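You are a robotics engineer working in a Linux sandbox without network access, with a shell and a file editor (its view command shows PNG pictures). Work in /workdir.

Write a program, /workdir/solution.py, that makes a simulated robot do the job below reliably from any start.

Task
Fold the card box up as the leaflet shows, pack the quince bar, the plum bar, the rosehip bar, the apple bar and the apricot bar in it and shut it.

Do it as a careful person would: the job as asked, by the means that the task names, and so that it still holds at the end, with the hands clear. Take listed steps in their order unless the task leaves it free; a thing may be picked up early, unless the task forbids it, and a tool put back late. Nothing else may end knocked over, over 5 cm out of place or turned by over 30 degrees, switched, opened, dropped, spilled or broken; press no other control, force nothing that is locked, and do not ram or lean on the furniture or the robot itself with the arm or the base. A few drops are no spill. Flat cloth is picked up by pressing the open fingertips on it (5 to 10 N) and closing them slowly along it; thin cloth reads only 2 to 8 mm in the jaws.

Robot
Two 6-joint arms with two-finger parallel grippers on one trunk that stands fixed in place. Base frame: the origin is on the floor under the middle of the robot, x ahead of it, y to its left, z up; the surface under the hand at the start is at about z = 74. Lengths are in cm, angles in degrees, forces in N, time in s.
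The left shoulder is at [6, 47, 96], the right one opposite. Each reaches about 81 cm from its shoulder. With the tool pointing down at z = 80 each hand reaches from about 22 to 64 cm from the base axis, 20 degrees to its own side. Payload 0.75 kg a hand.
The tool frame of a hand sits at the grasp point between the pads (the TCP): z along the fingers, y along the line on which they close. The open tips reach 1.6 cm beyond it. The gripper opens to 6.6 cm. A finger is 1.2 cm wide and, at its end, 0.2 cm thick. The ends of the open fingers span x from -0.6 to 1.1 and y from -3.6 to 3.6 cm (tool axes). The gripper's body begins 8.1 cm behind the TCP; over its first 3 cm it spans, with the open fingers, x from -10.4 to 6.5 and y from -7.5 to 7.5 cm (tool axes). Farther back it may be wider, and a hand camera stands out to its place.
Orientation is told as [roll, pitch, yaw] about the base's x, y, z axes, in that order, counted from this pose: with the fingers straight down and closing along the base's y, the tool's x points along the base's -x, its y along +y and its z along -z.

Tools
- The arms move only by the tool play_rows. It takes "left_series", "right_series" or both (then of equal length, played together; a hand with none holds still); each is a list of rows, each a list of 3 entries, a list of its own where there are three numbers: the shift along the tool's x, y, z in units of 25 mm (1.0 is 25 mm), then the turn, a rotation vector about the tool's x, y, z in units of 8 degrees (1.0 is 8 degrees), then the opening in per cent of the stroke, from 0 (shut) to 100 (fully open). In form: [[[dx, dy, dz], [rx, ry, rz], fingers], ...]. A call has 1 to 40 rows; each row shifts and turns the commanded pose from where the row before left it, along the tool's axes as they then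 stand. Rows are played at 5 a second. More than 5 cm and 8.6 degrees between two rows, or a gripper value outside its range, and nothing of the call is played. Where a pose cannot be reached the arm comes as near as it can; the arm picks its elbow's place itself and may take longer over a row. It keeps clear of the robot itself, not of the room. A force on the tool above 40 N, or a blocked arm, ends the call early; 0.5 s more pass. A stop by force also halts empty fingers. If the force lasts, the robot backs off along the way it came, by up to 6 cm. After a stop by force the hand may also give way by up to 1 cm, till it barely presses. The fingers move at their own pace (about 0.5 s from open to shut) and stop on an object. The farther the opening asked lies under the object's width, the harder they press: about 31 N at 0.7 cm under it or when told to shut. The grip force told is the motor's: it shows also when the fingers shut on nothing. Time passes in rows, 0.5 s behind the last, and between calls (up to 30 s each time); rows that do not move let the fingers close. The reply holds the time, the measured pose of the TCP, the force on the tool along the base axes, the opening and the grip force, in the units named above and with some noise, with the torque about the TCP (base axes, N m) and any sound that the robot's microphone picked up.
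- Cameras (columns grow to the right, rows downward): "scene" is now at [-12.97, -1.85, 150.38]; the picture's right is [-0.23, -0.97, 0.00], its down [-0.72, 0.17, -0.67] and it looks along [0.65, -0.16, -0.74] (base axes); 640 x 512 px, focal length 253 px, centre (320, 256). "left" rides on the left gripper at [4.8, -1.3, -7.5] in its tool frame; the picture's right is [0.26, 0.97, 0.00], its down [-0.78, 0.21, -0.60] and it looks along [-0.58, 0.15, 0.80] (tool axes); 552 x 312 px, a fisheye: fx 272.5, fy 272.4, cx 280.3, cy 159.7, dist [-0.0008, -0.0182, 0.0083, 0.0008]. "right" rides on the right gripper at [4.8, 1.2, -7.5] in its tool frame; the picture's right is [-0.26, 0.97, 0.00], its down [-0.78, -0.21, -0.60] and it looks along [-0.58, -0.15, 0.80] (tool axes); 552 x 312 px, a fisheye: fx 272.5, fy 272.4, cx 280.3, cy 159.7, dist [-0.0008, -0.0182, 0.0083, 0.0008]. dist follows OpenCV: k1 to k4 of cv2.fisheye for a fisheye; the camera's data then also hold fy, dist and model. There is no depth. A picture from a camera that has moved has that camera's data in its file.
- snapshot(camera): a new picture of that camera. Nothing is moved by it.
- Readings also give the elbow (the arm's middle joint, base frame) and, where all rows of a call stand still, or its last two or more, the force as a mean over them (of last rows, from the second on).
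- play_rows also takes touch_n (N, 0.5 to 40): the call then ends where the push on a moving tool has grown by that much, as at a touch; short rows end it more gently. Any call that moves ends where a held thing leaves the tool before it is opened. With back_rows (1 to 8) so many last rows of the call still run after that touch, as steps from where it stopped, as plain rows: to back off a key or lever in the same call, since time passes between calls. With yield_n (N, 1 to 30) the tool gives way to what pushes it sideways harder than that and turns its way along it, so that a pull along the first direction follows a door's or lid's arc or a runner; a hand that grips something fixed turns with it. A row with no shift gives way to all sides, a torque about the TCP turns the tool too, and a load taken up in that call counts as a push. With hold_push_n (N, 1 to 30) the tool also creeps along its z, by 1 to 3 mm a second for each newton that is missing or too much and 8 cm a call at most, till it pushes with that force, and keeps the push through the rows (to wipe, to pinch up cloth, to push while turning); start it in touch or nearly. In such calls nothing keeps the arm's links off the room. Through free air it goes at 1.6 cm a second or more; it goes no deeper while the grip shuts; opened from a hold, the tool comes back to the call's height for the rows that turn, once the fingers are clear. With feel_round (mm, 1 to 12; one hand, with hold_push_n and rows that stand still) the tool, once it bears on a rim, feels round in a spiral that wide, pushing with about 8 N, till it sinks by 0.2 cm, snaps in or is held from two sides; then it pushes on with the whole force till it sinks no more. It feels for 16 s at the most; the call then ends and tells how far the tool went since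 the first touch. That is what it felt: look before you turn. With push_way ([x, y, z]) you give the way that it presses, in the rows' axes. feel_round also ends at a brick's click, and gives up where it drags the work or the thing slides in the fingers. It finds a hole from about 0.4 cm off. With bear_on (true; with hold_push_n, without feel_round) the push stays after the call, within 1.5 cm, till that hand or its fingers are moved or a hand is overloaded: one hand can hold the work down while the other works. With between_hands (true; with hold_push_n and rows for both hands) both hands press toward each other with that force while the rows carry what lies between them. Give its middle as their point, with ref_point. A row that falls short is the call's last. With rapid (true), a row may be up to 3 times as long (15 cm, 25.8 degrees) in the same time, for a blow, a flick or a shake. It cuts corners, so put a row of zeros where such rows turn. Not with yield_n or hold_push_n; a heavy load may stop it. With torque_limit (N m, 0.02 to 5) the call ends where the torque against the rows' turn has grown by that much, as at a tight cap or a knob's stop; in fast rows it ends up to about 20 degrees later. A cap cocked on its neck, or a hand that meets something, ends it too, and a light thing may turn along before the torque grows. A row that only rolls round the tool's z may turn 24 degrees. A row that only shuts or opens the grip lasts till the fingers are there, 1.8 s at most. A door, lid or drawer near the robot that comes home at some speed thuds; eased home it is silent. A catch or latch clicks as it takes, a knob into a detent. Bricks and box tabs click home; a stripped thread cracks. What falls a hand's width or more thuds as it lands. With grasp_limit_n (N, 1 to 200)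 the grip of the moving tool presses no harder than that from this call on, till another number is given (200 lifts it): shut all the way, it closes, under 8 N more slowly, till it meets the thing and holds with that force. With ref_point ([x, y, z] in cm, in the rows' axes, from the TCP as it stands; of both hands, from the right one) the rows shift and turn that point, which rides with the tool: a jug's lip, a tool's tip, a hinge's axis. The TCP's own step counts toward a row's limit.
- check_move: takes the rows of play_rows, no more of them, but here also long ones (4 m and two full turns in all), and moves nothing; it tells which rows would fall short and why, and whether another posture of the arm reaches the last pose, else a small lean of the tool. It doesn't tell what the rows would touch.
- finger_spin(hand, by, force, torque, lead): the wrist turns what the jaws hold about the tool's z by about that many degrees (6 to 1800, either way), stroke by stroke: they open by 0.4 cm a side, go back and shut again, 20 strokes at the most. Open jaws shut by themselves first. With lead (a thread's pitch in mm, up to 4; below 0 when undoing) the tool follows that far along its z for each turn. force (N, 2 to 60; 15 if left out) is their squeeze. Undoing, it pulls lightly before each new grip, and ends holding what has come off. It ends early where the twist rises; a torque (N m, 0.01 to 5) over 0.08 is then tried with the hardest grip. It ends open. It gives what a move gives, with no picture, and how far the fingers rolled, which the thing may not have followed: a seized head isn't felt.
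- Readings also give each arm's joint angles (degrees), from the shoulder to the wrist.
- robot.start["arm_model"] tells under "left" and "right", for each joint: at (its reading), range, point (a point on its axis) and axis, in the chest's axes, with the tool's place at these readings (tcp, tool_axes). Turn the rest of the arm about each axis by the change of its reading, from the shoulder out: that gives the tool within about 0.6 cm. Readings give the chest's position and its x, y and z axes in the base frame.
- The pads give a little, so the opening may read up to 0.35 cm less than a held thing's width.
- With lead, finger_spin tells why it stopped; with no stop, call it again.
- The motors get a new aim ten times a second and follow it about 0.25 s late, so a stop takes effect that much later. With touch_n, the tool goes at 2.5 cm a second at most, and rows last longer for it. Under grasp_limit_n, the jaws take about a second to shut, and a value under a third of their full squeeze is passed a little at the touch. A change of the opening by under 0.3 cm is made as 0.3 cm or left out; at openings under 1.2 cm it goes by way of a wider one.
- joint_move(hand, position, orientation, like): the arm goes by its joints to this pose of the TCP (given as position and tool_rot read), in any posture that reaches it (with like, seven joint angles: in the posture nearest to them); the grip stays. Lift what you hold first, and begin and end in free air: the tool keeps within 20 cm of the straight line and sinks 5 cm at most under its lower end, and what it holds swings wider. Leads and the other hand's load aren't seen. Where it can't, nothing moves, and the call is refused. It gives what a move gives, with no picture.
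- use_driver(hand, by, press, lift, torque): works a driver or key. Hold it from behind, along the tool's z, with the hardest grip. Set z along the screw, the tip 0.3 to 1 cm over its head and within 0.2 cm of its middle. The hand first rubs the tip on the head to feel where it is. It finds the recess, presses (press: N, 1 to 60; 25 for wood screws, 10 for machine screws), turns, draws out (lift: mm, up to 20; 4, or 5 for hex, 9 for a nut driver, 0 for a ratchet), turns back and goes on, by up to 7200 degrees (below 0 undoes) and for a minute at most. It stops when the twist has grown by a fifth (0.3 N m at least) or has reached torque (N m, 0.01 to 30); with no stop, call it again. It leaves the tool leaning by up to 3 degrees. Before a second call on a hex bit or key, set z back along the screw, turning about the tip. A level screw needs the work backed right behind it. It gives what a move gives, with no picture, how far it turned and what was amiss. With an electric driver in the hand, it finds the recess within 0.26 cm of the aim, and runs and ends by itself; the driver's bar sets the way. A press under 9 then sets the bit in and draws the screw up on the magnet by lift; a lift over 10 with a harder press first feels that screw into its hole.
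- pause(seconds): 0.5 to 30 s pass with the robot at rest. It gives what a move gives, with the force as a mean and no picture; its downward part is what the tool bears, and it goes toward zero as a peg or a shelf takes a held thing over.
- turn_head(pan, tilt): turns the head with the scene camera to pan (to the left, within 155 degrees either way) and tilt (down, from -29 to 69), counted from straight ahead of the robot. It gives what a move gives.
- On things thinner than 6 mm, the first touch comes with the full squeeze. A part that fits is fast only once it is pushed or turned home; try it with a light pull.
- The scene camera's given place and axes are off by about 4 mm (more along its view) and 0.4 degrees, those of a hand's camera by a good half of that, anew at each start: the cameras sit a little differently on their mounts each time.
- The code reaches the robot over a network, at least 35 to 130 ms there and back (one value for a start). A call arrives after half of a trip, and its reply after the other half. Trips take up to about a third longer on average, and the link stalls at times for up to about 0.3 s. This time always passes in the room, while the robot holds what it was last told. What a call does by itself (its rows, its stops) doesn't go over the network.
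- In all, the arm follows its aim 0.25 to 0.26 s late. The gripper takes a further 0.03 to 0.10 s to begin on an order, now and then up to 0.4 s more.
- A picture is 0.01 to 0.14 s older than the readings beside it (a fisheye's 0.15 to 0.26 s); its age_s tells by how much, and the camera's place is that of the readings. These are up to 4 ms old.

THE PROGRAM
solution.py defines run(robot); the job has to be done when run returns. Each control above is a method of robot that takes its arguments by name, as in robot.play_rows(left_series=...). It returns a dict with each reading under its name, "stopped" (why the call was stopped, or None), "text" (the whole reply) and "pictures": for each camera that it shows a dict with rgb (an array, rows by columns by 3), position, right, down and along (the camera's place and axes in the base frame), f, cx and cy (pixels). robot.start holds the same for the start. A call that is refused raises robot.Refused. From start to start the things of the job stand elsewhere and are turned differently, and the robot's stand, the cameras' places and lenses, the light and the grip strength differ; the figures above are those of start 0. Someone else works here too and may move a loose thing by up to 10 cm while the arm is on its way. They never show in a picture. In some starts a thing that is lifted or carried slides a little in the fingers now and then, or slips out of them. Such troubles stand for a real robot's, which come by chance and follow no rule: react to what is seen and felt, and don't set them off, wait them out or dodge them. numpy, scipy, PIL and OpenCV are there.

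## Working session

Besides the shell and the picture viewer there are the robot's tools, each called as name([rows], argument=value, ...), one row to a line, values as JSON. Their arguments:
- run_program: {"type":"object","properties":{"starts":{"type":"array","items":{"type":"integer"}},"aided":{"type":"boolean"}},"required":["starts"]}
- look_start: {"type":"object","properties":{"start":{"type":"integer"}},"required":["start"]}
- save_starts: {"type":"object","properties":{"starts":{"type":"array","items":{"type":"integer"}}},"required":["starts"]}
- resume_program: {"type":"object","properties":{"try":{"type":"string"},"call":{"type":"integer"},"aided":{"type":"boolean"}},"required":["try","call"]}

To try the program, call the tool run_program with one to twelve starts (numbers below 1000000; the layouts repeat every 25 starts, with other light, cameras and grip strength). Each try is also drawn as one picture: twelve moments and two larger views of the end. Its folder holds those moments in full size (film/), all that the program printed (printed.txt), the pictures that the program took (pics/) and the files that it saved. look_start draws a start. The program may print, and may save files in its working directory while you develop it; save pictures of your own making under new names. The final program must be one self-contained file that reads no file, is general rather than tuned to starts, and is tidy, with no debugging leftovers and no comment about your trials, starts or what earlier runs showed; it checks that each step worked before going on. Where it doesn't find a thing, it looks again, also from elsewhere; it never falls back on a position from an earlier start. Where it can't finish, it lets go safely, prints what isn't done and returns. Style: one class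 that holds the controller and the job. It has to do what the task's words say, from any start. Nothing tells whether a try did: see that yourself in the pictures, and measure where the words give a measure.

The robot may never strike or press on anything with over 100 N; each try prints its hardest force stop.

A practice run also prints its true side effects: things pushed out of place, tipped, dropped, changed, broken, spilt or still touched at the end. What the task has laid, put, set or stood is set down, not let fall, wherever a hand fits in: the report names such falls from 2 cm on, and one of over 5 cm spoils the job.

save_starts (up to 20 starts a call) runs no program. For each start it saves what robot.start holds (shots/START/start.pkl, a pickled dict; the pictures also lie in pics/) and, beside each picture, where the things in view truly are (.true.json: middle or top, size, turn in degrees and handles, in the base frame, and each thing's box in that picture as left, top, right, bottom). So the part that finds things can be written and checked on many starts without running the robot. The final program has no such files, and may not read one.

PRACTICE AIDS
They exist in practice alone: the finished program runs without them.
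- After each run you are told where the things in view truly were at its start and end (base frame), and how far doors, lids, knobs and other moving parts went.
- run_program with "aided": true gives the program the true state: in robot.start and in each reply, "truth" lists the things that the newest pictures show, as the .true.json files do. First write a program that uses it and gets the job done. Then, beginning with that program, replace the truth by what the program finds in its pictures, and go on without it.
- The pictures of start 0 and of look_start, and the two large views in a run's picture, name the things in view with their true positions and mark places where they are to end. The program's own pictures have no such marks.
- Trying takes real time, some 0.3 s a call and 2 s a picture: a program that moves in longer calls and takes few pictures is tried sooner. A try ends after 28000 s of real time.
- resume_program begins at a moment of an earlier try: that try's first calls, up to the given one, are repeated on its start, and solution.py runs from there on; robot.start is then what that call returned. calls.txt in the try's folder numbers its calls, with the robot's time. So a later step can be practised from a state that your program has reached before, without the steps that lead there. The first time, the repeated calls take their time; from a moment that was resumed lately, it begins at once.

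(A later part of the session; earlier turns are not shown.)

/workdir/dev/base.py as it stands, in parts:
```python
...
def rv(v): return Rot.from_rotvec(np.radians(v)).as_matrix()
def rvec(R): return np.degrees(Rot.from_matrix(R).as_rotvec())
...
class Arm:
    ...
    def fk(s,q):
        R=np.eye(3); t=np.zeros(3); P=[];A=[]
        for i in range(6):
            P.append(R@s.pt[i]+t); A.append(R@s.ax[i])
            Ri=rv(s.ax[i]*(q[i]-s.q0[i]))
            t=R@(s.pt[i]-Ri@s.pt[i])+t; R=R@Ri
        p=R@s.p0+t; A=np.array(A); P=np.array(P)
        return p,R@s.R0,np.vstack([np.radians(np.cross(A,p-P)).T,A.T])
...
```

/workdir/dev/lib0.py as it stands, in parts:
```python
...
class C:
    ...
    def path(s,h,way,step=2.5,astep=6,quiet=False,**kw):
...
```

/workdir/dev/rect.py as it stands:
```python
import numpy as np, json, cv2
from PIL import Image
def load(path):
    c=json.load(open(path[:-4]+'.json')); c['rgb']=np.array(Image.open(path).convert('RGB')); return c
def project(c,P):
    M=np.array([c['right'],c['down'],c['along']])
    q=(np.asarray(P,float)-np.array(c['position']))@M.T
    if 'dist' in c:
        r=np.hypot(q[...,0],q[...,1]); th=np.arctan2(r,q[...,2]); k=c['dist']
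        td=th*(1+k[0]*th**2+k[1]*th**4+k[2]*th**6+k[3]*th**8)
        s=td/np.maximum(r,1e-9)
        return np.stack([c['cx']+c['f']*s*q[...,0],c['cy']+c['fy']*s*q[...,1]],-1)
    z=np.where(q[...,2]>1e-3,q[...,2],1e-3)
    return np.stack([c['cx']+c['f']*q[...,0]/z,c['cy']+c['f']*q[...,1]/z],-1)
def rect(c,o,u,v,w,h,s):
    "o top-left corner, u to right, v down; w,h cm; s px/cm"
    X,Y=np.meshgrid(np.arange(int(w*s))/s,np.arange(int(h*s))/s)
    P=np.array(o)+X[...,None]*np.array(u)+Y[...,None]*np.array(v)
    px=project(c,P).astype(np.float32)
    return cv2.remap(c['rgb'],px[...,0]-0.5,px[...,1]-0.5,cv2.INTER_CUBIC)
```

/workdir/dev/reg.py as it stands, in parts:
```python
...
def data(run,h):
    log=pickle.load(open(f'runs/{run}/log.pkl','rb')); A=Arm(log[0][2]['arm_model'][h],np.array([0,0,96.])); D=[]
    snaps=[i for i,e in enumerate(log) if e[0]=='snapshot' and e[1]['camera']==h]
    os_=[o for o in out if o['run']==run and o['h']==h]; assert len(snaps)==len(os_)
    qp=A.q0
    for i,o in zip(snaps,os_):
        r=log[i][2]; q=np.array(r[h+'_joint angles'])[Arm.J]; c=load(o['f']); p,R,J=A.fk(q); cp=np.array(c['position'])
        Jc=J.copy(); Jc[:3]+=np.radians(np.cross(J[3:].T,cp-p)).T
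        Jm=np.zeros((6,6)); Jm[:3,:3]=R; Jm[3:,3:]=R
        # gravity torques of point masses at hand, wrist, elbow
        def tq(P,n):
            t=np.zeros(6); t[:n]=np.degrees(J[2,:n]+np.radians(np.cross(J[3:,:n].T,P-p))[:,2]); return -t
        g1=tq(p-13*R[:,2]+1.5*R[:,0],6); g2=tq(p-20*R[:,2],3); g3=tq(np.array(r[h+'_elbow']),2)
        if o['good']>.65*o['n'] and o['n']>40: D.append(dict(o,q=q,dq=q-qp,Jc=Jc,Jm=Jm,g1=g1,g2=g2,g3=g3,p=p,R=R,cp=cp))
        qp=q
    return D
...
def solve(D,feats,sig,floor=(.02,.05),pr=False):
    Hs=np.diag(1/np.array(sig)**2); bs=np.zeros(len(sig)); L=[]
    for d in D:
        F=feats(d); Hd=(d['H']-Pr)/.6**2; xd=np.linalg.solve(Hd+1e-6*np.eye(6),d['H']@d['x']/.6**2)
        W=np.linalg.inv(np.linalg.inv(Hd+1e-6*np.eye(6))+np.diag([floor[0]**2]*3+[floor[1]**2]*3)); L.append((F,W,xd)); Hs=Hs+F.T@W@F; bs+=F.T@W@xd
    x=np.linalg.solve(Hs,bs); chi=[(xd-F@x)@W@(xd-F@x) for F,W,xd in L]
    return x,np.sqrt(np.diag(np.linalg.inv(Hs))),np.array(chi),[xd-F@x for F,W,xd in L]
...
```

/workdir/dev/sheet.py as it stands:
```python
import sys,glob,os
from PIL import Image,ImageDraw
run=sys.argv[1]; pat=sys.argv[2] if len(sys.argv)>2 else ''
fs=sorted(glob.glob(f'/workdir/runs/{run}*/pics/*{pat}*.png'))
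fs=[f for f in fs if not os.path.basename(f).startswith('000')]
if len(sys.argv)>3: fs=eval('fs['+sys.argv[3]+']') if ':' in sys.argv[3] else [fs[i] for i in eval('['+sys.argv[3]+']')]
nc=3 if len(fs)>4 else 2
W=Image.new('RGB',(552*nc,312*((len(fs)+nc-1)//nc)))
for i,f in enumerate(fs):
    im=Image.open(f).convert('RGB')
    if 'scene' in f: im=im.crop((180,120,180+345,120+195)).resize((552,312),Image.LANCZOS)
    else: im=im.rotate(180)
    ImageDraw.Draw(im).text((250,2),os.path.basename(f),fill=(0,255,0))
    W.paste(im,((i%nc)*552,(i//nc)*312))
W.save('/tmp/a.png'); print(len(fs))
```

```bash
cd /workdir; python3 - <<'E'
import pickle
log=pickle.load(open('runs/033_start13/log.pkl','rb'))
print({k:v for k,v in log[4][2].items() if k!='truth'}); print(log[3][2]['text'])
E
sed -i "s/r=log\[i\]\[2\]; q=/r=log[i-1][2]; q=/" dev/reg.py; python3 dev/reg.py
```

```text
{'stopped': None, 'text': 'taken', 'taken': ''}
clock: 8.8
left_position: [29.82, 36.0, 104.08]
left_tool_rot: [-0.6, -0.4, -29.8]
left_ft_force: [5.3, -3.5, 2.3]
left_mean force: [4.89, -3.82, 2.51]
left_ft_torque: [0.01, 0.1, 0.13]
left_gripper_width: 6.6
left_finger_force: 0.1
left_joint angles: [24.3, -18.3, 0.0, 112.7, 0.6, 85.3, -5.6]
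left_elbow: [2.62, 48.49, 126.4]
right_position: [34.36, -21.42, 85.74]
right_tool_rot: [-20.6, -13.8, 82.7]
right_ft_force: [-0.2, 1.3, 3.5]
right_mean force: [1.05, 1.1, 4.15]
right_ft_torque: [-0.1, 0.12, -0.15]
right_gripper_width: 6.6
right_finger_force: 0.1
right_joint angles: [46.7, 6.3, 0.0, 128.9, -22.8, 23.5, -14.2]
right_elbow: [12.31, -40.3, 125.18]
right joints allow a turn about the tool's z of: [190.0, -160.0]
chest position: [0.0, 0.01, 96.01]
chest axes: [[1.0, 0.0, 0.0], [0.0, 1.0, 0.0], [0.0, 0.0, 1.0]]
head pan, tilt: [2.0, 46.8]
033_start13 right 22
  off    med 19 mean 27 [ 1.1  0.1  0.  -2.7 -0.7  3.4] []
  +back  med 16 mean 24 [ 1.1  0.1  0.1 -2.7 -0.7  3.4] [-0.06  0.01 -0.03  0.   -0.02 -0.01]
  +grav  med 15 mean 25 [ 1.1 -0.2  0.1 -2.7 -0.6  3.4] [ 0.15  0.01  0.42 -0.23 -1.82]
  +gain  med 17 mean 24 [ 1.1  0.1  0.1 -2.7 -0.7  3.4] [-0.17  0.07 -0.07 -0.08 -0.04 -0.  ]
  +base  med 18 mean 23 [ 0.9  0.2 -0.  -2.7 -0.6  3.2] [-0.17  0.15 -0.   -0.07 -0.09  0.02]
  +b+g   med 12 mean 23 [ 1.1 -0.1 -0.  -2.7 -0.7  3.4] [-0.05  0.02 -0.    0.04 -0.01 -0.02  0.08  0.16  0.92 -0.26 -1.94]
033_start13 left 22
  off    med 16 mean 20 [ 1.8  1.  -1.8 -4.5  1.4  2.6] []
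  +back  med 14 mean 18 [ 1.8  1.  -1.8 -4.5  1.4  2.6] [ 0.   -0.01  0.04  0.    0.01 -0.  ]
  +grav  med 14 mean 17 [ 1.8  1.5 -1.5 -4.5  1.4  2.6] [-0.29 -0.42 -0.83  0.36  0.36]
  +gain  med 11 mean 14 [ 1.8  1.2 -2.  -4.5  1.6  2.6] [-0.18  0.13  0.5   0.04  0.31 -0.01]
  +base  med 6 mean 9 [ 1.6 -0.4 -1.  -4.7  1.4  2.5] [ 0.12 -0.41 -0.17  0.29  0.75 -0.04]
  +b+g   med 13 mean 17 [ 1.8  1.3 -1.4 -4.5  1.5  2.6] [-0.   -0.01  0.03 -0.02  0.02 -0.   -0.15 -0.56 -0.93  0.1   0.11]
033_start17 right 22
  off    med 34 mean 37 [ 0.5  0.3 -0.6 -0.6 -0.   7.7] []
  +back  med 31 mean 34 [ 0.6  0.3 -0.5 -0.6 -0.1  7.8] [-0.04  0.03 -0.02 -0.01 -0.01  0.01]
  +grav  med 27 mean 34 [ 0.6 -0.1 -0.8 -0.6 -0.   7.7] [ 0.2   0.36  0.78  0.26 -1.35]
  +gain  med 30 mean 33 [ 0.4  0.4 -0.5 -0.6 -0.1  7.8] [-0.25  0.1  -0.06 -0.02 -0.02  0.04]
  +base  med 24 mean 27 [ 0.1  0.6 -0.9 -0.6  0.1  7.3] [-0.39  0.24 -0.1   0.08 -0.17  0.  ]
  +b+g   med 26 mean 33 [ 0.6  0.1 -0.8 -0.6 -0.1  7.7] [-0.04  0.02 -0.01 -0.01 -0.    0.01  0.1   0.38  0.65  0.17 -1.48]
033_start6 right 22
  off    med 93 mean 101 [ 1.3  1.1 -1.5 -4.7  2.2 -2.3] []
  +back  med 77 mean 90 [ 1.4  1.2 -1.5 -4.7  2.2 -2.2] [-0.1  -0.08 -0.04  0.09 -0.05 -0.01]
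  +grav  med 81 mean 84 [ 1.3  2.3 -2.1 -4.7  2.  -2.3] [-0.71  0.81 -1.91 -1.62 -2.15]
  +gain  med 44 mean 61 [ 1.   1.8 -1.5 -4.7  1.8 -2.3] [-0.87 -1.18 -0.24  0.48  0.37 -0.1 ]
  +base  med 27 mean 30 [ 1.2 -0.2 -0.1 -4.4  2.  -2.5] [ 0.55  0.57 -0.07 -0.63  0.21  0.03]
  +b+g   med 72 mean 73 [ 1.4  2.5 -2.5 -4.7  2.  -2.3] [-0.11  0.02 -0.02  0.07 -0.09  0.   -0.84  1.13 -1.64 -2.17 -3.14]
033_start6 left 22
  off    med 17 mean 19 [-0.   0.4 -0.7 -0.9  2.2 -1. ] []
  +back  med 13 mean 17 [-0.   0.6 -0.9 -0.9  2.2 -0.9] [-0.02 -0.02  0.02 -0.01  0.04  0.  ]
  +grav  med 14 mean 17 [-0.   0.9 -0.8 -0.9  2.2 -0.9] [-0.2  -0.02 -0.21 -0.1  -1.6 ]
  +gain  med 13 mean 16 [-0.   0.9 -1.  -0.9  2.2 -0.9] [-0.25 -0.12  0.19  0.09  0.17  0.01]
  +base  med 6 mean 8 [ 0.3  0.2 -0.1 -0.8  2.1 -0.7] [ 0.47 -0.18 -0.14  0.09 -0.2  -0.01]
  +b+g   med 12 mean 16 [-0.   0.7 -0.8 -0.9  2.3 -0.9] [-0.02 -0.02  0.02 -0.03  0.05  0.01 -0.05 -0.19 -0.45  0.15 -1.22]
```

```bash
cd /workdir; cat > dev/reg2.py <<'E'
import sys; sys.path.insert(0,'/workdir/dev')
from reg import *
from scipy.optimize import least_squares
def prep(run,h):
    log=pickle.load(open(f'runs/{run}/log.pkl','rb')); A=Arm(log[0][2]['arm_model'][h],np.array([0,0,96.])); D=data(run,h)
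    for d in D:
        c=load(d['f']); d['M']=np.array([c['right'],c['down'],c['along']]).T; Hd=(d['H']-Pr)/.6**2
        d['xd']=np.linalg.solve(Hd+1e-6*np.eye(6),d['H']@d['x']/.6**2); d['Lw']=np.linalg.cholesky(np.linalg.inv(np.linalg.inv(Hd+1e-6*np.eye(6))+np.diag([.02**2]*3+[.05**2]*3))).T
    return A,D
def pred(A,d,x,extra,h):
    dq=x[:6]+extra(d,x[18:]); p,R,_=A.fk(d['q']+dq); sh=np.array([6,47 if h=='left' else -47,96.]); Rb=rv(x[15:18])
    cp=p+R@(d['R'].T@(d['cp']-d['p'])+x[6:9]); M=R@rv(x[9:12])@d['R'].T
    return np.r_[sh+Rb@(cp-sh)+x[12:15]-d['cp'],rvec(Rb@M)]
S0=[1.5,1.5,1.5,4,3,4]+[.2]*3+[.25]*3+[.5]*3+[.4]*3
if __name__=='__main__':
  for run in sorted({o['run'] for o in out}):
    for h in('right','left'):
        A,D=prep(run,h)
        if len(D)<12: continue
        print(run,h)
        for name,ex,s in (('off',lambda d,y:0,[]),('back',lambda d,y:y*np.sign(d['dq']),[.3]*6),('grav',lambda d,y:np.r_[0,y]*d['g1']/30,[1]*5),('gain',lambda d,y:y*(d['q']-[60,20,80,0,80,0])/57,[.5]*6)):
            sg=np.array(S0+s); f=lambda x:np.r_[np.concatenate([d['Lw']@(pred(A,d,x,ex,h)-d['xd']) for d in D]),x/sg]
            r=least_squares(f,np.zeros(len(sg)),max_nfev=6); chi=(r.fun[:6*len(D)].reshape(-1,6)**2).sum(1)
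            print('  %-5s med %.1f mean %.1f'%(name,np.median(chi),chi.mean()),*((np.round(r.x[:6],1),r.x[6:12],r.x[12:18]) if name=='off' else (r.x[18:],)))
E
time python3 dev/reg2.py
```

```text
033_start13 right
  off   med 17.2 mean 23.8 [ 0.8  0.2 -0.1 -2.7 -0.6  3.2] [-0.27  0.13  0.21  0.   -0.02  0.  ] [-0.19  0.16  0.02 -0.08 -0.09  0.06]
  back  med 16.7 mean 21.0 [-0.06  0.   -0.04  0.03 -0.02 -0.03]
  grav  med 14.6 mean 22.1 [ 0.19  0.16  0.17 -0.56 -1.42]
  gain  med 17.2 mean 20.0 [-0.16 -0.09 -0.23 -0.05 -0.07 -0.  ]
033_start13 left
  off   med 6.3 mean 8.8 [ 1.5 -0.3 -0.9 -4.6  1.4  2.4] [-0.26  0.12  0.27 -0.19  0.06 -0.01] [ 0.15 -0.42 -0.09  0.25  0.76 -0.11]
  back  med 6.7 mean 8.4 [-0.01  0.01  0.02 -0.01  0.01  0.02]
  grav  med 6.6 mean 8.3 [ 0.19 -0.39 -0.84 -0.4   0.09]
  gain  med 6.0 mean 7.8 [-0.14  0.16  0.16  0.04  0.13  0.04]
033_start17 right
  off   med 24.2 mean 26.6 [ 0.1  0.6 -0.9 -0.6  0.1  7.4] [-0.39 -0.1   0.01  0.03 -0.17  0.03] [-0.39  0.25 -0.08  0.07 -0.16  0.01]
  back  med 23.5 mean 24.4 [-0.03  0.02 -0.04 -0.03 -0.03  0.01]
  grav  med 20.4 mean 23.8 [ 0.27  0.19  1.43 -0.12 -1.02]
  gain  med 18.4 mean 23.2 [-0.22 -0.01 -0.19 -0.11 -0.06  0.04]
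033_start6 right
  off   med 22.7 mean 28.4 [ 1.1 -0.2 -0.1 -4.5  1.9 -2.6] [ 0.08  0.13 -0.04  0.25 -0.12 -0.04] [ 0.56  0.58 -0.12 -0.56  0.12  0.08]
  back  med 19.5 mean 27.2 [-0.02  0.02 -0.01 -0.02  0.    0.04]
  grav  med 19.5 mean 27.0 [-0.03  0.39  0.73 -0.57 -1.15]
  gain  med 17.5 mean 26.9 [ 0.01 -0.13 -0.17 -0.12  0.01  0.04]
033_start6 left
  off   med 5.8 mean 8.2 [ 0.3  0.2 -0.1 -0.8  2.1 -0.7] [ 0.13  0.08 -0.23  0.17  0.09 -0.01] [ 0.46 -0.17 -0.13  0.08 -0.2  -0.02]
  back  med 6.0 mean 7.8 [-0.02 -0.02 -0.02  0.    0.   -0.  ]
  grav  med 6.0 mean 7.8 [-0.01  0.05 -0.27 -0.73 -0.44]
  gain  med 5.6 mean 7.6 [-0.17 -0.04  0.05  0.04  0.14 -0.  ]
real	0m13.381s
user	0m13.349s
sys	0m0.172s
```

```bash
cd /workdir
cat dev/fitk.py; cat dev/lag.py; python3 dev/fitk.py 2>&1 | tail -20
```

```text
import sys,glob,pickle,numpy as np
exec(open('/workdir/dev/base.py').read())
X=[];Y=[]
for d in sorted(glob.glob('/workdir/runs/0*'))[-8:]:
    try: L=pickle.load(open(glob.glob(d+'/**/log.pkl',recursive=True)[0],'rb'))
    except Exception as e: continue
    st=L[0][2]
    for h in('left','right'):
        A=Arm(st['arm_model'][h],np.array([0,0,96.])); qc=A.q0.copy(); p,R,_=A.fk(qc); x=[];y=[]
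        for name,kw,r in L[1:]:
            if name=='joint_move' or r.get('stopped') or 'out of reach' in r.get('text',''): break
            for row in kw.get(h+'_series',[]):
                p=p+R@np.array(row[0])*2.5; R=R@rv(np.array(row[1])*8); qc,_=A.ik(p,R,qc)
            if name!='play_rows' or h+'_series' not in kw: continue
            pm=np.array(r[h+'_position']); Rm=rot(r[h+'_tool_rot']); q,_=A.ik(pm,Rm,qc); J=A.fk(q)[2]
            F=np.array(r[h+'_ft_force']); T=np.array(r[h+'_ft_torque'])
            tau=np.degrees(J[:3].T@F)/100+J[3:].T@T
            x.append(q-qc); y.append(tau)
        if len(x)>15:
            x=np.array(x);y=np.array(y); o=[np.polyfit(x[:,j],y[:,j],1) for j in range(6)]
            print(d[-11:],h[0],len(x),'K',np.array([a[0] for a in o]),'b',np.array([a[1] for a in o]),'res',np.array([np.std(y[:,j]-np.polyval(o[j],x[:,j])) for j in range(6)]))
import sys,glob,pickle,numpy as np
exec(open('/workdir/dev/base.py').read())
L=pickle.load(open(glob.glob('/workdir/runs/'+sys.argv[1]+'*/**/log.pkl',recursive=True)[0],'rb')); h=sys.argv[2]; idx=eval(sys.argv[3])
st=L[0][2]
A=Arm(st['arm_model'][h],np.array([0,0,96.])); qc=A.q0.copy(); p,R,_=A.fk(qc)
for i,(name,kw,r) in enumerate(L):
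    if i==0: continue
    for row in kw.get(h+'_series',[]):
        p=p+R@np.array(row[0])*2.5; R=R@rv(np.array(row[1])*8); qc,_=A.ik(p,R,qc)
    if h+'_position' not in r: continue
    pm=np.array(r[h+'_position']); Rm=rot(r[h+'_tool_rot']); q,_=A.ik(pm,Rm,qc); J=A.fk(q)[2]
    F=np.array(r[h+'_ft_force']); T=np.array(r[h+'_ft_torque'])
    tau=np.degrees(J[:3].T@F)/100+J[3:].T@T
    if i in idx: print(i,'dq',q-qc,'tau',tau,'F',F,'T',T)
    if r.get('stopped'): p,R,qc=pm,Rm,q
/030_start0 r 23 K [ 1.21  1.21  5.1   0.87 -0.94  0.28] b [-0.   -2.69  1.42 -0.16  0.73  0.03] res [0.24 2.18 1.5  0.1  1.47 0.1 ]
/031_start0 r 16 K [ 1.33 -1.55  3.83  0.31 -0.54 -0.17] b [ 0.01 -1.71  2.31  0.    0.88  0.03] res [0.26 1.19 1.31 0.27 1.2  0.12]
/032_start0 r 40 K [ 1.07 -0.39  2.66  0.1   0.32 -0.02] b [ 0.23 -6.55 -3.51  0.14  0.94  0.01] res [0.29 2.85 2.1  0.31 1.74 0.09]
033_start13 l 24 K [0.71 0.4  4.66 0.26 1.26 0.15] b [ 0.15  0.34  1.45 -0.02 -0.09  0.02] res [0.55 1.26 2.41 0.28 2.18 0.1 ]
033_start13 r 25 K [1.07 0.36 3.78 0.25 0.21 0.18] b [-0.16  0.51  0.89 -0.11  0.17  0.07] res [0.64 1.03 2.36 0.23 2.12 0.09]
033_start17 r 26 K [0.2  0.27 3.43 0.15 0.63 0.14] b [-0.05  0.58  0.07 -0.1   0.13  0.06] res [0.47 0.81 2.35 0.2  1.86 0.11]
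/033_start6 l 24 K [ 1.29 -0.08  6.18  0.41  3.29  0.28] b [ 0.04  0.49  2.06  0.31 -0.53 -0.12] res [0.96 0.68 2.3  0.29 2.22 0.09]
/033_start6 r 26 K [ 0.39 -0.41  5.17  0.12 -0.62  0.08] b [-0.02  0.67 -1.61 -0.1   0.09  0.04] res [0.79 0.57 1.6  0.32 2.05 0.1 ]
```

```bash
cd /workdir; cat > dev/calib_cache.py <<'E'
import sys; sys.path.insert(0,'/workdir/dev')
from reg2 import *
CAL={}
for run in sorted({o['run'] for o in out}):
    for h in('right','left'):
        A,D=prep(run,h); sg=np.array(S0); ex=lambda d,y:0
        f=lambda x:np.r_[np.concatenate([d['Lw']@(pred(A,d,x,ex,h)-d['xd']) for d in D]),x/sg]
        r=least_squares(f,np.zeros(len(sg)),max_nfev=10); CAL.setdefault(int(run.split('start')[1]),{})[h]=np.round(r.x,3).tolist()
        e=np.array([pred(A,d,r.x,ex,h)-d['x'] for d in D]); print(run,h,len(D),np.median(abs(e),0))
json.dump(CAL,open('dev/cal.json','w'))
E
python3 dev/calib_cache.py
cat > dev/core.py <<'E'
"""Fold a flat card box, pack five bars in it and shut it, with two arms."""
from types import SimpleNamespace

import cv2
import numpy as np
from scipy.ndimage import map_coordinates
from scipy.spatial.transform import Rotation

X, Y, Z = np.eye(3)
HANDS = ("left", "right")
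JOINTS = [0, 1, 3, 4, 5, 6]
TOOL_DOWN = np.diag([-1.0, 1.0, -1.0])
JOINT_DRAG = np.array([0.28, 0.65, 0.65, 0.15, 0.2, 0.28])   # degrees that friction holds a joint back
JOINT_SAG = np.array([0, 0.2, 0.1, 0, 0, 0])
JOINT_STIFFNESS = np.array([0.9, 4.6, 4.0, 0.22, 0.65, 0.2])  # N m per degree
STROKE = 6.6
TIP = 1.6


class Failed(Exception):
    pass


def sin(a):
    return np.sin(np.radians(a))


def cos(a):
    return np.cos(np.radians(a))


def norm(v):
    return float(np.linalg.norm(v))


def unit(v):
    return np.asarray(v, float) / norm(v)


def turn(v):
    """Rotation matrix of a rotation vector in degrees."""
    a = np.sqrt(v[0] ** 2 + v[1] ** 2 + v[2] ** 2)
    if a < 1e-9:
        return np.eye(3)
    k = np.array([[0, -v[2], v[1]], [v[2], 0, -v[0]], [-v[1], v[0], 0]]) / a
    return np.eye(3) + sin(a) * k + (1 - cos(a)) * k @ k


def turn_of(m):
    return np.degrees(Rotation.from_matrix(m).as_rotvec())


def tool_axes(z, y):
    """Tool frame with the fingers along z, closing as nearly along y as they can."""
    z = unit(z)
    y = unit(np.asarray(y, float) - z * np.dot(y, z))
    return np.column_stack([np.cross(y, z), y, z])


def forward(arm, q):
    """Tool position, axes and Jacobian (per degree) of an ideal arm."""
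    rot, shift, points, axes = np.eye(3), np.zeros(3), [], []
    for point, axis, angle in zip(arm.points, arm.axes, q - arm.q0):
        points.append(rot @ point + shift)
        axes.append(rot @ axis)
        rot = rot @ turn(axis * angle)
        shift = points[-1] - rot @ point
    p, axes = rot @ arm.p0 + shift, np.array(axes)
    return p, rot @ arm.R0, np.vstack([np.radians(np.cross(axes, p - np.array(points))).T, axes.T])


def inverse(arm, p, R, q):
    """Joint angles near q that give this pose, or None."""
    q = np.array(q, float)
    for _ in range(40):
        p1, R1, jac = forward(arm, q)
        err = np.r_[p - p1, turn_of(R @ R1.T)]
        if np.abs(err).max() < 2e-3:
            return q
        step = np.linalg.solve(jac.T @ jac + 1e-4 * np.eye(6), jac.T @ err)
        q += step * min(1, 25 / np.abs(step).max())
    return None


def true_pose(arm, q, cal=None):
    """Where the tool really is at these joint readings: joint offsets and the mount's error applied."""
    cal = arm.cal if cal is None else cal
    p, R, _ = forward(arm, q + cal[:6])
    lean = turn(cal[15:18])
    return arm.shoulder + lean @ (p - arm.shoulder) + cal[12:15], lean @ R


def joints_for(arm, p, R, q):
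    """Joint readings near q at which the tool really has this pose, or None."""
    lean = turn(arm.cal[15:18])
    q = inverse(arm, arm.shoulder + lean.T @ (p - arm.cal[12:15] - arm.shoulder), lean.T @ R, q + arm.cal[:6])
    if q is None:
        return None
    q = q - arm.cal[:6]
    return q if np.all(q > arm.limits[:, 0] + 1) and np.all(q < arm.limits[:, 1] - 1) else None


def posture(arm, p, R):
    """Joint readings for a pose, elbow up and wrist bent down, or None."""
    wrist = p - 20 * R[:, 2] - arm.shoulder
    side = 1 if arm.name == "left" else -1
    now = arm.p0 - 20 * arm.R0[:, 2] - arm.shoulder
    swing = np.degrees(np.arctan2(wrist[1], wrist[0]) - np.arctan2(now[1], now[0]))
    q = np.array([arm.q0[0] + swing * arm.axes[0][2], 10, 90, 0, 70, 0.0])
    R1 = forward(arm, q)[1]
    tilt = np.cross(R1[:, 2], R[:, 2])
    R1 = turn(tilt / max(norm(tilt), 1e-9) * np.degrees(np.arccos(np.clip(R1[:, 2] @ R[:, 2], -1, 1)))) @ R1
    q[5] = turn_of(R1.T @ R)[2] * np.sign(arm.axes[5] @ arm.R0[:, 2])
    lean = turn(arm.cal[15:18])
    q = inverse(arm, arm.shoulder + lean.T @ (p - arm.cal[12:15] - arm.shoulder), lean.T @ R, q)
    if q is None:
        return None
    q = (q - arm.cal[:6] + 180) % 360 - 180
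    return joints_for(arm, p, R, q)


def fingertip(side, width):
    """End of one finger's pad in the tool frame; side is +1 or -1 along the tool's y."""
    return np.array([0.25, side * width / 2, TIP])


class BoxJob:
    def __init__(self, robot):
        self.robot = robot
        self.reply = robot.start
        self.arms = {name: self.make_arm(name) for name in HANDS}

    # ------------------------------------------------------------------ arms

    def make_arm(self, name):
        model, chest = self.robot.start["arm_model"][name], np.array(self.robot.start["chest position"])
        arm = SimpleNamespace(
            name=name, q0=np.array(model["at"])[JOINTS], points=np.array(model["point"])[JOINTS] + chest,
            axes=np.array([unit(model["axis"][j]) for j in JOINTS]), limits=np.array(model["range"])[JOINTS],
            p0=np.array(model["tcp"]) + chest, R0=Rotation.from_matrix(np.array(model["tool_axes"]).T).as_matrix(),
            cal=np.zeros(18), way=np.zeros(6), grip=100.0, load=np.zeros(6))
        arm.shoulder, arm.q = arm.points[1], arm.q0.copy()
        arm.sent = forward(arm, arm.q)[:2]
        return arm

    def read_joints(self, hand):
        arm = self.arms[hand]
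        rough = np.array(self.reply[hand + "_joint angles"])[JOINTS]
        R = Rotation.from_euler("xyz", self.reply[hand + "_tool_rot"], degrees=True).as_matrix() @ TOOL_DOWN
        fine = inverse(arm, np.array(self.reply[hand + "_position"]), R, rough)
        return fine if fine is not None and np.abs(fine - rough).max() < 0.5 else rough

    def pose(self, hand):
        """Where the tool is."""
        return true_pose(self.arms[hand], self.read_joints(hand))

    def aim(self, hand):
        """Where the tool was last asked to be."""
        return true_pose(self.arms[hand], self.arms[hand].q)

    def width(self, hand):
        return self.reply[hand + "_gripper_width"]

    def trace(self, hand, stops, step, swing):
        """Joints, grip and load row by row along straight lines through stops of (p, R, grip, load)."""
        arm = self.arms[hand]
        (p0, R0), grip0, load0, q, rows = self.aim(hand), arm.grip, arm.load, arm.q, []
        for stop in stops:
            p, R = np.asarray(stop[0], float), stop[1]
            grip = grip0 if len(stop) < 3 or stop[2] is None else stop[2]
            load = np.zeros(6) if len(stop) < 4 else np.r_[stop[3], np.zeros(6)][:6]
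            spin = turn_of(R0.T @ R)
            count = int(max(norm(p - p0) / step, norm(spin) / swing) - 1e-3) + 1
            for t in np.arange(1, count + 1) / count:
                q = joints_for(arm, p0 + (p - p0) * t, R0 @ turn(spin * t), q)
                if q is None:
                    raise Failed(f"the {hand} hand cannot reach {np.round(p, 1)}")
                rows.append((q, grip0 + (grip - grip0) * t, load0 + (load - load0) * t))
            p0, R0, grip0, load0 = p, R, grip, load
        return rows

    def encode(self, hand, rows):
        """Rows for play_rows; each leads by what joint friction and the expected load hold back."""
        arm, series = self.arms[hand], []
        for q, grip, load in rows:
            arm.way = np.clip(arm.way + (q - arm.q) / 0.06, -1, 1)
            jac = forward(arm, q + arm.cal[:6])[2]
            torque = np.degrees(jac[:3].T @ load[:3]) / 100 + jac[3:].T @ load[3:]
            p, R, _ = forward(arm, q + arm.way * JOINT_DRAG - JOINT_SAG + torque / JOINT_STIFFNESS)
            shift, spin = arm.sent[1].T @ (p - arm.sent[0]), turn_of(arm.sent[1].T @ R)
            part = min(1, 4.9 / max(norm(shift), 1e-9), 8.5 / max(norm(spin), 1e-9))
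            series.append([list(shift * part / 2.5), list(spin * part / 8), float(np.clip(grip, 0, 100))])
            arm.sent = arm.sent[0] + arm.sent[1] @ shift * part, arm.sent[1] @ turn(spin * part)
            arm.q, arm.grip, arm.load = q, grip, load
        return series

    def play(self, rows, **options):
        """Play rows of joints for one or both hands; tells whether they all ran."""
        count = max(len(r) for r in rows.values())
        rows = {hand: r + [r[-1]] * (count - len(r)) for hand, r in rows.items()}
        for first in range(0, count, 40):
            series = {hand + "_series": self.encode(hand, r[first:first + 40]) for hand, r in rows.items()}
            self.reply = self.robot.play_rows(**series, **options)
            if self.reply["stopped"] or "out of reach" in self.reply["text"]:
                for hand in rows:
                    arm = self.arms[hand]
                    arm.q, arm.way, arm.load = self.read_joints(hand), np.zeros(6), np.zeros(6)
                    arm.sent = forward(arm, arm.q)[:2]
                return False
        return True

    def move(self, step=2.0, swing=5.0, options=None, **stops):
        return self.play({hand: self.trace(hand, s, step, swing) for hand, s in stops.items()}, **(options or {}))

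    def go(self, hand, p=None, R=None, grip=None, load=(0,), step=2.0, swing=5.0, **options):
        p0, R0 = self.aim(hand)
        return self.move(step, swing, options, **{hand: [(p0 if p is None else p, R0 if R is None else R, grip, load)]})

    def swing_rows(self, hand, p, R, grip):
        """Rows that take a hand through free air by its joints, raised where they would sag."""
        arm = self.arms[hand]
        goal = posture(arm, p, R)
        if goal is None:
            raise Failed(f"the {hand} hand cannot reach {np.round(p, 1)}")
        p0 = self.aim(hand)[0]
        fine = [true_pose(arm, arm.q + (goal - arm.q) * t) for t in np.linspace(0, 1, 9)]
        spin = sum(norm(turn_of(a[1].T @ b[1])) for a, b in zip(fine, fine[1:]))
        count = int(max(norm(p - p0) / 3, spin / 6.5)) + 1
        rows = []
        for t in np.arange(1, count + 1) / count:
            q = arm.q + (goal - arm.q) * t
            straight = joints_for(arm, p0 + (p - p0) * t, true_pose(arm, q)[1], q)
            rows.append((q if straight is None else straight, arm.grip if grip is None else grip, np.zeros(6)))
        return rows

    def fly(self, **goals):
        return self.play({hand: self.swing_rows(hand, np.asarray(g[0], float), g[1], g[2] if len(g) > 2 else None)
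                          for hand, g in goals.items()})
E
cat > dev/aid.py <<'E'

# ---- dev harness
import os,pickle,json
np.set_printoptions(precision=2,suppress=True,linewidth=200)
DRY=os.getcwd()=='/tmp/dry'
class Log:
    def __init__(s,robot):
        s._r=robot; s.start=robot.start; s.Refused=robot.Refused; s.log=[('start',{}, {k:v for k,v in robot.start.items() if k!='pictures'})]
    def __getattr__(s,name):
        f=getattr(s._r,name)
        def g(**kw):
            r=f(**kw); s.log.append((name,kw,{k:v for k,v in r.items() if k!='pictures'})); return r
        return g
SHORT={'right side':'R','left side':'L','right front ear':'RF','left front ear':'LF','right back ear':'RB','left back ear':'LB','front wall':'F','wall top':'T','inner wall':'I','back wall':'B','lid':'Lid','right lid wing':'RW','left lid wing':'LW','lid flap':'Fl'}
class Aid(BoxJob):
    def __init__(s,robot):
        super().__init__(robot); s.A={}; s.states={}
        s.key=START
        for h in HANDS: s.arms[h].cal=np.array(CAL[str(s.key)][h]) if not DRY else np.zeros(18)
        s.upd()
    def upd(s):
        t={x['name']:x for x in s.robot.log[-1][2].get('truth') or []}; s.T=t
        for k,v in SHORT.items():
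            if 'card box '+k in t: s.A[v]=t['card box '+k]['now']
        K={'card box left side':((9.15,0,.15),-Y),'card box right side':((-9.15,0,.15),Y),'card box front wall':((0,9.67,.15),X),'card box back wall':((0,-9.66,.15),-X)}
        a=[];b=[];da=[];db=[]
        if 'card box' in t: a.append((0,0,.15)); b.append(t['card box']['centre'])
        for k,(p,ax) in K.items():
            if k in t: a.append(p); b.append(t[k]['pivot']); da.append(ax*10); db.append(np.array(t[k]['axis'])*10)
        if len(a)>=3:
            a=np.array(a);b=np.array(b); s.B=Rotation.align_vectors(np.vstack([b-b.mean(0),db]),np.vstack([a-a.mean(0),da]))[0].as_matrix(); s.O=b.mean(0)-s.B@a.mean(0); s.O[2]=max(s.O[2]+.02,74)
    def W(s,u,v,z=0): return s.O+s.B@np.array([u,v,z],float)
    def st(s,tag,*hs):
        s.upd(); r=s.reply; o=''
        for h in hs:
            p,R=s.pose(h); pa,Ra=s.aim(h); o+=' %s e%s r%s F%s w%.1f/%.0f'%(h[0],np.round(p-pa,1),np.round(turn_of(R@Ra.T)).astype(int),np.round(r[h+'_ft_force']).astype(int),s.width(h),r[h+'_finger_force'])
        ex=[l for l in r['text'].split('\n') if l and not l.startswith(('left_','chest','head','right_','clock','stops so far')) and 'joints allow' not in l]
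        print(len(s.robot.log)-1+OFF,tag,o,'box',np.round(s.O-74*Z,1),np.round(turn_of(s.B)).astype(int),' '.join('%s=%.1f'%(k,s.A[k]) if abs(s.A[k])<10 else '%s=%.0f'%(k,s.A[k]) for k in SHORT.values() if abs(s.A.get(k,0))>.25),*ex)
        s.states[len(s.robot.log)-1+OFF]={h:{k:np.array(getattr(a,k)).tolist() if k!='sent' else [a.sent[0].tolist(),a.sent[1].tolist()] for k in('q','way','grip','load','sent')} for h,a in s.arms.items()}
    def snap(s,*cams):
        for c in cams: r=s.robot.snapshot(camera=c)
        s.upd()
    def restore(s,d):
        for h,a in s.arms.items():
            for k,v in d[h].items(): setattr(a,k,(np.array(v[0]),np.array(v[1])) if k=='sent' else v if k=='grip' else np.array(v))
def run(robot):
    robot=Log(robot); j=Aid(robot)
    if STATE: j.restore(STATE)
    try: main(j)
    finally: pickle.dump(robot.log,open('log.pkl','wb')); json.dump(j.states,open('states.json','w'))
E
cat > dev/mk.py <<'E'
"""mk.py EXP START [RUN CALL]: build solution.py for an aided experiment and dry-run it"""
import sys,json,glob,os,subprocess
exp,start=sys.argv[1],int(sys.argv[2]); state=None; off=0
if len(sys.argv)>3:
    d=glob.glob(f'/workdir/runs/{sys.argv[3]}*')[0]; off=int(sys.argv[4]); state=json.load(open(glob.glob(d+'/**/states.json',recursive=True)[0]))[str(off)]
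s=''.join(open(f'/workdir/dev/{f}.py').read() for f in ['core','aid']+exp.split('+'))
s+=f"\nSTART={start}\nOFF={off}\nSTATE={state!r}\nCAL={open('/workdir/dev/cal.json').read()}\n"
open('/workdir/solution.py','w').write(s)
subprocess.run(['python3','/workdir/dev/dry.py',str(start)]+sys.argv[3:])
E
cat > dev/dry.py <<'E'
"""Dry run of solution.py with an ideal robot and a frozen truth: catches reach errors and typos."""
import sys,pickle,json,runpy,os,io,glob,contextlib,traceback,numpy as np
from scipy.spatial.transform import Rotation as Rot
R0=np.diag([-1.,1,-1]); os.makedirs('/tmp/dry',exist_ok=True); os.chdir('/tmp/dry')
M=runpy.run_path('/workdir/solution.py')
class Fake:
    class Refused(Exception): pass
    def __init__(s,n):
        s.start=pickle.load(open(f'/workdir/shots/{n}/start.pkl','rb')); t={}
        for c in ('scene','left','right'):
            for x in json.load(open(f'/workdir/shots/{n}/pics/000_{c}.true.json'))['things']: t[x['name']]=x
        s.start['truth']=list(t.values())
        if len(sys.argv)>2:
            d=glob.glob(f'/workdir/runs/{sys.argv[2]}*')[0]; L=pickle.load(open(glob.glob(d+'/**/log.pkl',recursive=True)[0],'rb'))
            k=int(sys.argv[3])-(max(map(int,json.load(open(glob.glob(d+'/**/states.json',recursive=True)[0]))))-max(i for i in range(len(L)) if L[i][0]!='snapshot')) if 0 else int(sys.argv[3])-int(open(d+'/off').read() if os.path.exists(d+'/off') else 0)
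            s.start.update(L[k][2])
        s.st={k:v for k,v in s.start.items() if k!='pictures'}; s.j=M['BoxJob'](s); s.q={h:np.array(s.st[h+'_joint angles'])[M['JOINTS']] for h in('left','right')}; s.far={}
        if M.get('STATE'):
            for h in s.q: p,R=M['STATE'][h]['sent']; s.st[h+'_position']=p; s.st[h+'_tool_rot']=list(Rot.from_matrix(np.array(R)@R0).as_euler('xyz',degrees=True))
    def play_rows(s,**kw):
        for h in('left','right'):
            p=np.array(s.st[h+'_position']);R=Rot.from_euler('xyz',s.st[h+'_tool_rot'],degrees=True).as_matrix()@R0; a=s.j.arms[h]
            assert len(kw.get(h+'_series',[]))<=40
            for r in kw.get(h+'_series',[]):
                assert np.linalg.norm(r[0])<=2 and np.linalg.norm(r[1])<=8.6/8+1e-6,r
                p=p+R@np.array(r[0])*2.5; R=R@Rot.from_rotvec(np.radians(np.array(r[1])*8)).as_matrix(); q=M['inverse'](a,p,R,s.q[h])
                if q is not None: s.q[h]=q
                s.far[h]=max(s.far.get(h,0),round(float(np.linalg.norm(p-20*R[:,2]-a.shoulder)),1)); s.far[h+'q5']=min(s.far.get(h+'q5',99),round(float(s.q[h][4])))
                s.st[h+'_gripper_width']=max(.3,r[2]*.066)
            s.st[h+'_position']=list(p); s.st[h+'_tool_rot']=list(Rot.from_matrix(R@R0).as_euler('xyz',degrees=True)); s.st[h+'_joint angles']=list(np.insert(s.q[h],2,0))
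        return dict(s.st)
    def pause(s,**k): return dict(s.st)
    def turn_head(s,**k): return dict(s.st)
    def snapshot(s,camera): return dict(s.st,pictures=s.start['pictures'])
b=io.StringIO(); f=Fake(int(sys.argv[1]))
try:
    with contextlib.redirect_stdout(b): M['run'](f)
    print('dry ok',len(b.getvalue().split('\n')),'lines',f.far)
except Exception:
    print(b.getvalue()[-300:]); t=traceback.format_exc().split('\n'); print('\n'.join(l for l in t if 'solution.py' in l or 'Error' in l or 'Failed' in l)[-900:])
E
sed -i "s/finally: pickle.dump(robot.log,open('log.pkl','wb'));/finally: open('off','w').write(str(OFF)); pickle.dump(robot.log,open('log.pkl','wb'));/" dev/aid.py
cat > dev/f1.py <<'E'
def lean(j,h,P,tilt,y=None):
    d=unit(np.r_[(P-j.arms[h].shoulder)[:2],0]); return tool_axes(d*sin(tilt)-Z*cos(tilt),np.cross(Z,d) if y is None else y)
def hold(j,h,P,N=15,tilt=10):
    R=lean(j,h,P,tilt); p=P-R@fingertip(0,0)
    j.fly(**{h:(p+5*Z,R,0)}); j.go(h,p+.5*Z); j.go(h,p,step=.3); j.go(h,p,load=-N*Z); j.st('hold',h)
def wedge(j,u=2.,e=40,rise=1.0,push=8):
    h='left'; v=j.B@Y; R=tool_axes(-v*cos(e)-Z*sin(e),-Z); E=j.W(u,18.25); E[2]=74
    at=lambda a,z,w=6.6:E+v*a+Z*z-R@fingertip(1,w)
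    j.fly(left=(at(1.5,6),R,100)); j.go(h,at(1.2,.8)); j.st('above',h); j.go(h,at(1.0,.2),load=-3*Z,step=.2); j.st('land',h)
    j.go(h,at(0,.2),load=-3*Z,step=.2); j.st('slid',h); j.snap('left')
    j.go(h,at(0,.2),load=-push*v-Z); j.st('push',h)
    j.go(h,at(0,.2+rise),load=-push*v+2*Z,step=.15); j.st('rise',h); j.snap('left')
    j.go(h,at(1,.2+rise),step=.2); j.st('back',h); j.snap('left')
    j.go(h,at(1.0,.2),load=-3*Z,step=.2); j.go(h,at(-1,.2),load=-3*Z,step=.2); j.st('under',h); j.snap('left')
def main(j):
    j.robot.turn_head(pan=-15,tilt=52); j.snap('scene')
    hold(j,'right',j.W(1,0,.3)); wedge(j,u=1)
    j.snap('scene')
E
python3 dev/mk.py f1 13
```

```text
033_start13 right 22 [0.09 0.23 0.09 0.22 0.24 0.09]
033_start13 left 22 [0.08 0.06 0.09 0.11 0.18 0.1 ]
033_start17 right 22 [0.16 0.24 0.07 0.22 0.22 0.18]
033_start17 left 10 [0.08 0.03 0.05 0.12 0.22 0.07]
033_start6 right 22 [0.09 0.16 0.11 0.12 0.22 0.16]
033_start6 left 22 [0.04 0.03 0.06 0.08 0.1  0.05]
dry ok 9 lines {'right': 55.1, 'rightq5': 38, 'left': 48.2, 'leftq5': 26}
```

run_program(starts=[13], aided=true)

```text
start 13: the program ran to its end; ended at 25 s after 20 calls; force stops 0; side effects: lt box is still touched; lt box inner is still touched; picture: runs/034_start13/film.png
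truly, at the start (base frame, cm): card box middle [39.9, -11.9, 74.1], turned -167.0 degrees; quince bar middle [30.2, 12.1, 74.9], turned -94.0 degrees; card box inside top [40.0, -12.0, 74.3], turned -167.0 degrees; plum bar middle [52.4, 24.4, 74.9], turned -158.0 degrees; rosehip bar middle [45.9, 14.6, 74.9], turned -54.0 degrees; apple bar middle [32.7, 23.3, 74.9], turned -172.0 degrees; apricot bar middle [59.1, -1.7, 74.9], turned -130.0 degrees; card box right front ear middle [26.3, -2.9, 74.1], turned to 0.0 degrees (shut 90.0, open 0.0); card box front wall middle [37.2, -0.5, 74.1], turned to -0.0 degrees (shut 90.0, open 0.0); card box wall top middle [36.7, 1.9, 74.1], turned to 0.0 degrees (shut 90.0, open 0.0); card box right side middle [29.0, -14.5, 74.1], turned to 0.0 degrees (shut 90.0, open 0.0); card box inner wall middle [36.1, 4.1, 74.1], turned to 0.0 degrees (shut 90.0, open 0.0); card box left front ear middle [48.1, 2.3, 74.1], turned to 0.0 degrees (shut 90.0, open 0.0); card box right back ear middle [31.7, -25.8, 74.1], turned to 0.0 degrees (shut 90.0, open 0.0); card box left side middle [50.8, -9.3, 74.1], turned to 0.0 degrees (shut 90.0, open 0.0); card box back wall middle [42.6, -23.3, 74.1], turned to -0.0 degrees (shut 90.0, open 0.0)
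truly, at the end (base frame, cm): card box middle [39.9, -12.2, 74.1], turned -167.0 degrees; quince bar middle [30.2, 12.1, 74.9], turned -94.0 degrees; card box inside top [40.0, -12.4, 74.3], turned -167.0 degrees; plum bar middle [52.4, 24.4, 74.9], turned -158.0 degrees; rosehip bar middle [45.9, 14.6, 74.9], turned -54.0 degrees; apple bar middle [32.7, 23.3, 74.9], turned -172.0 degrees; apricot bar middle [59.1, -1.7, 74.9], turned -130.0 degrees; card box inner wall middle [36.2, 3.8, 74.2], turned to 0.8 degrees (shut 90.0, open 0.0); card box wall top middle [36.7, 1.5, 74.2], turned to 0.6 degrees (shut 90.0, open 0.0); card box front wall middle [37.2, -0.8, 74.2], turned to 0.1 degrees (shut 90.0, open 0.0); card box left side middle [50.9, -9.6, 74.2], turned to 0.0 degrees (shut 90.0, open 0.0); card box left front ear middle [48.1, 2.0, 74.2], turned to 0.0 degrees (shut 90.0, open 0.0); card box back wall middle [42.6, -23.6, 74.1], turned to 0.0 degrees (shut 90.0, open 0.0); card box right side middle [29.0, -14.8, 74.2], turned to 0.0 degrees (shut 90.0, open 0.0); card box right front ear middle [26.3, -3.2, 74.2], turned to 0.0 degrees (shut 90.0, open 0.0); card box left back ear middle [53.5, -21.0, 74.2], turned to 0.0 degrees (shut 90.0, open 0.0)
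truly, parts that move: card box right front ear turns from 90 (shut) to 0 (open) degrees: 0 at the start, 0 to 0 on the way, 0 at the end; card box front wall turns from 90 (shut) to 0 (open) degrees: -0 at the start, -0 to 4.4 on the way, 0.1 at the end; card box wall top turns from 90 (shut) to 0 (open) degrees: 0 at the start, 0 to 4.6 on the way, 0.6 at the end; card box right side turns from 90 (shut) to 0 (open) degrees: 0 at the start, 0 to 0 on the way, 0 at the end; card box inner wall turns from 90 (shut) to 0 (open) degrees: 0 at the start, 0 to 4.2 on the way, 0.8 at the end; card box left front ear turns from 90 (shut) to 0 (open) degrees: 0 at the start, 0 to 0 on the way, 0 at the end; card box right back ear turns from 90 (shut) to 0 (open) degrees: 0 at the start, 0 to 0 on the way, 0 at the end; card box left side turns from 90 (shut) to 0 (open) degrees: 0 at the start, 0 to 0 on the way, 0 at the end
6 hold  r e[-0.1  0.1  0.1] r[0 0 0] F[ 0  1 17] w0.0/24 box [ 39.9 -11.9   0. ] [ 0  0 13] 
8 above  l e[ 0.2 -0.   0.2] r[0 0 0] F[-4  6  6] w6.6/0 box [ 39.9 -11.9   0. ] [ 0  0 13] 
9 land  l e[ 0.1  0.  -0.1] r[0 0 0] F[-8  9 10] w6.6/0 box [ 39.9 -11.9   0. ] [ 0  0 13] 
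10 slid  l e[ 0.4  0.3 -0.1] r[1 0 0] F[-8 11 11] w6.6/0 box [ 39.9 -11.9   0. ] [ 0  0 13] 
12 push  l e[ 0.1 -0.3 -0. ] r[0 0 0] F[-5 13  4] w6.6/0 box [ 39.9 -12.    0. ] [ 0  0 13] 
13 rise  l e[-0.  -0.5  0.4] r[-1  0  0] F[ 7  2 -9] w6.6/0 box [ 39.9 -12.2   0. ] [ 0  0 13] F=4.2 T=4.4 I=4.0
15 back  l e[-0.2 -0.2 -0.1] r[0 0 0] F[ 6 -7 -7] w6.6/0 box [ 39.9 -12.2   0. ] [ 0  0 13] F=0.4 T=0.7 I=0.8
18 under  l e[ 0.6  0.7 -0.1] r[1 0 1] F[-12  19  17] w6.6/0 box [ 39.9 -12.2   0. ] [ 0  0 13] T=0.6 I=0.8
```

```bash
cd /workdir; python3 dev/sheet.py 034 left
```

```text
4
```

View /tmp/a.png

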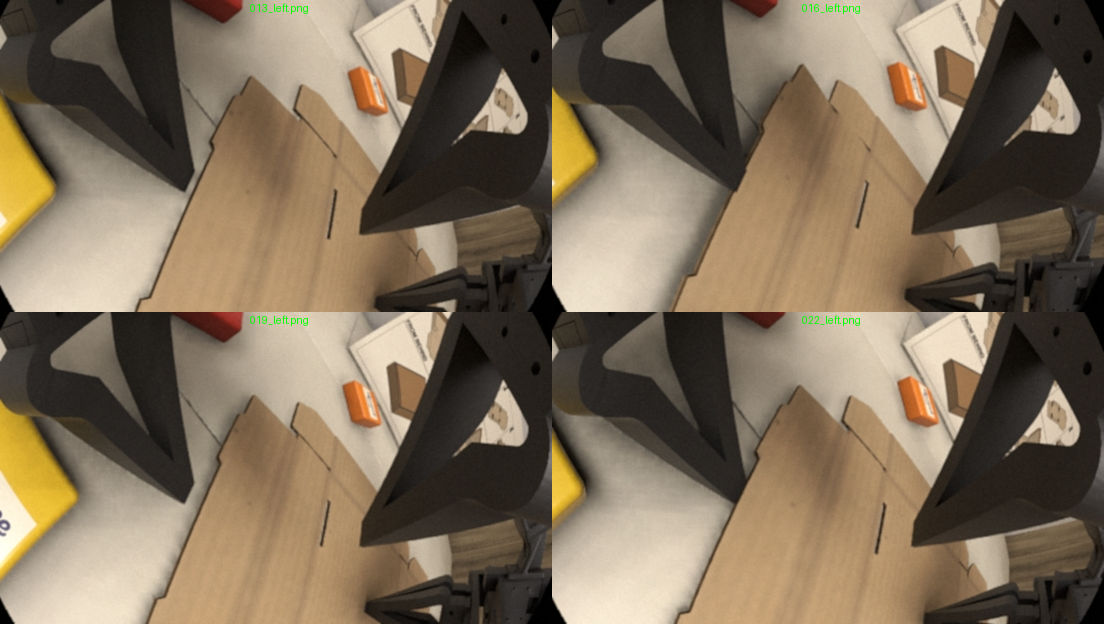

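```bash
cd /workdir; cat > dev/f2.py <<'E'
def main(j):
    T=np.array([36,-14,84.]); Rl=tool_axes([0,-cos(42),-sin(42)],[-1,0,0]); 
    if Rl[2,0]>0: Rl=Rl@turn([0,0,180])
    j.fly(left=([36,10,88],Rl,100),right=(T+[0,-5,10],TOOL_DOWN,100))
    for g in (100,0):
        for a in (0,90):
            j.fly(right=(T,turn([0,0,a])@TOOL_DOWN,g)); j.go('right'); j.st('pose','right','left'); j.snap('left')
            p,R=j.pose('right'); q=j.read_joints('left'); print('P',json.dumps([p.tolist(),R.tolist(),q.tolist()]))
E
python3 dev/mk.py f2 13
```

```text
dry ok 9 lines {'left': 48.4, 'leftq5': 38, 'right': 54.7, 'rightq5': 58}
```

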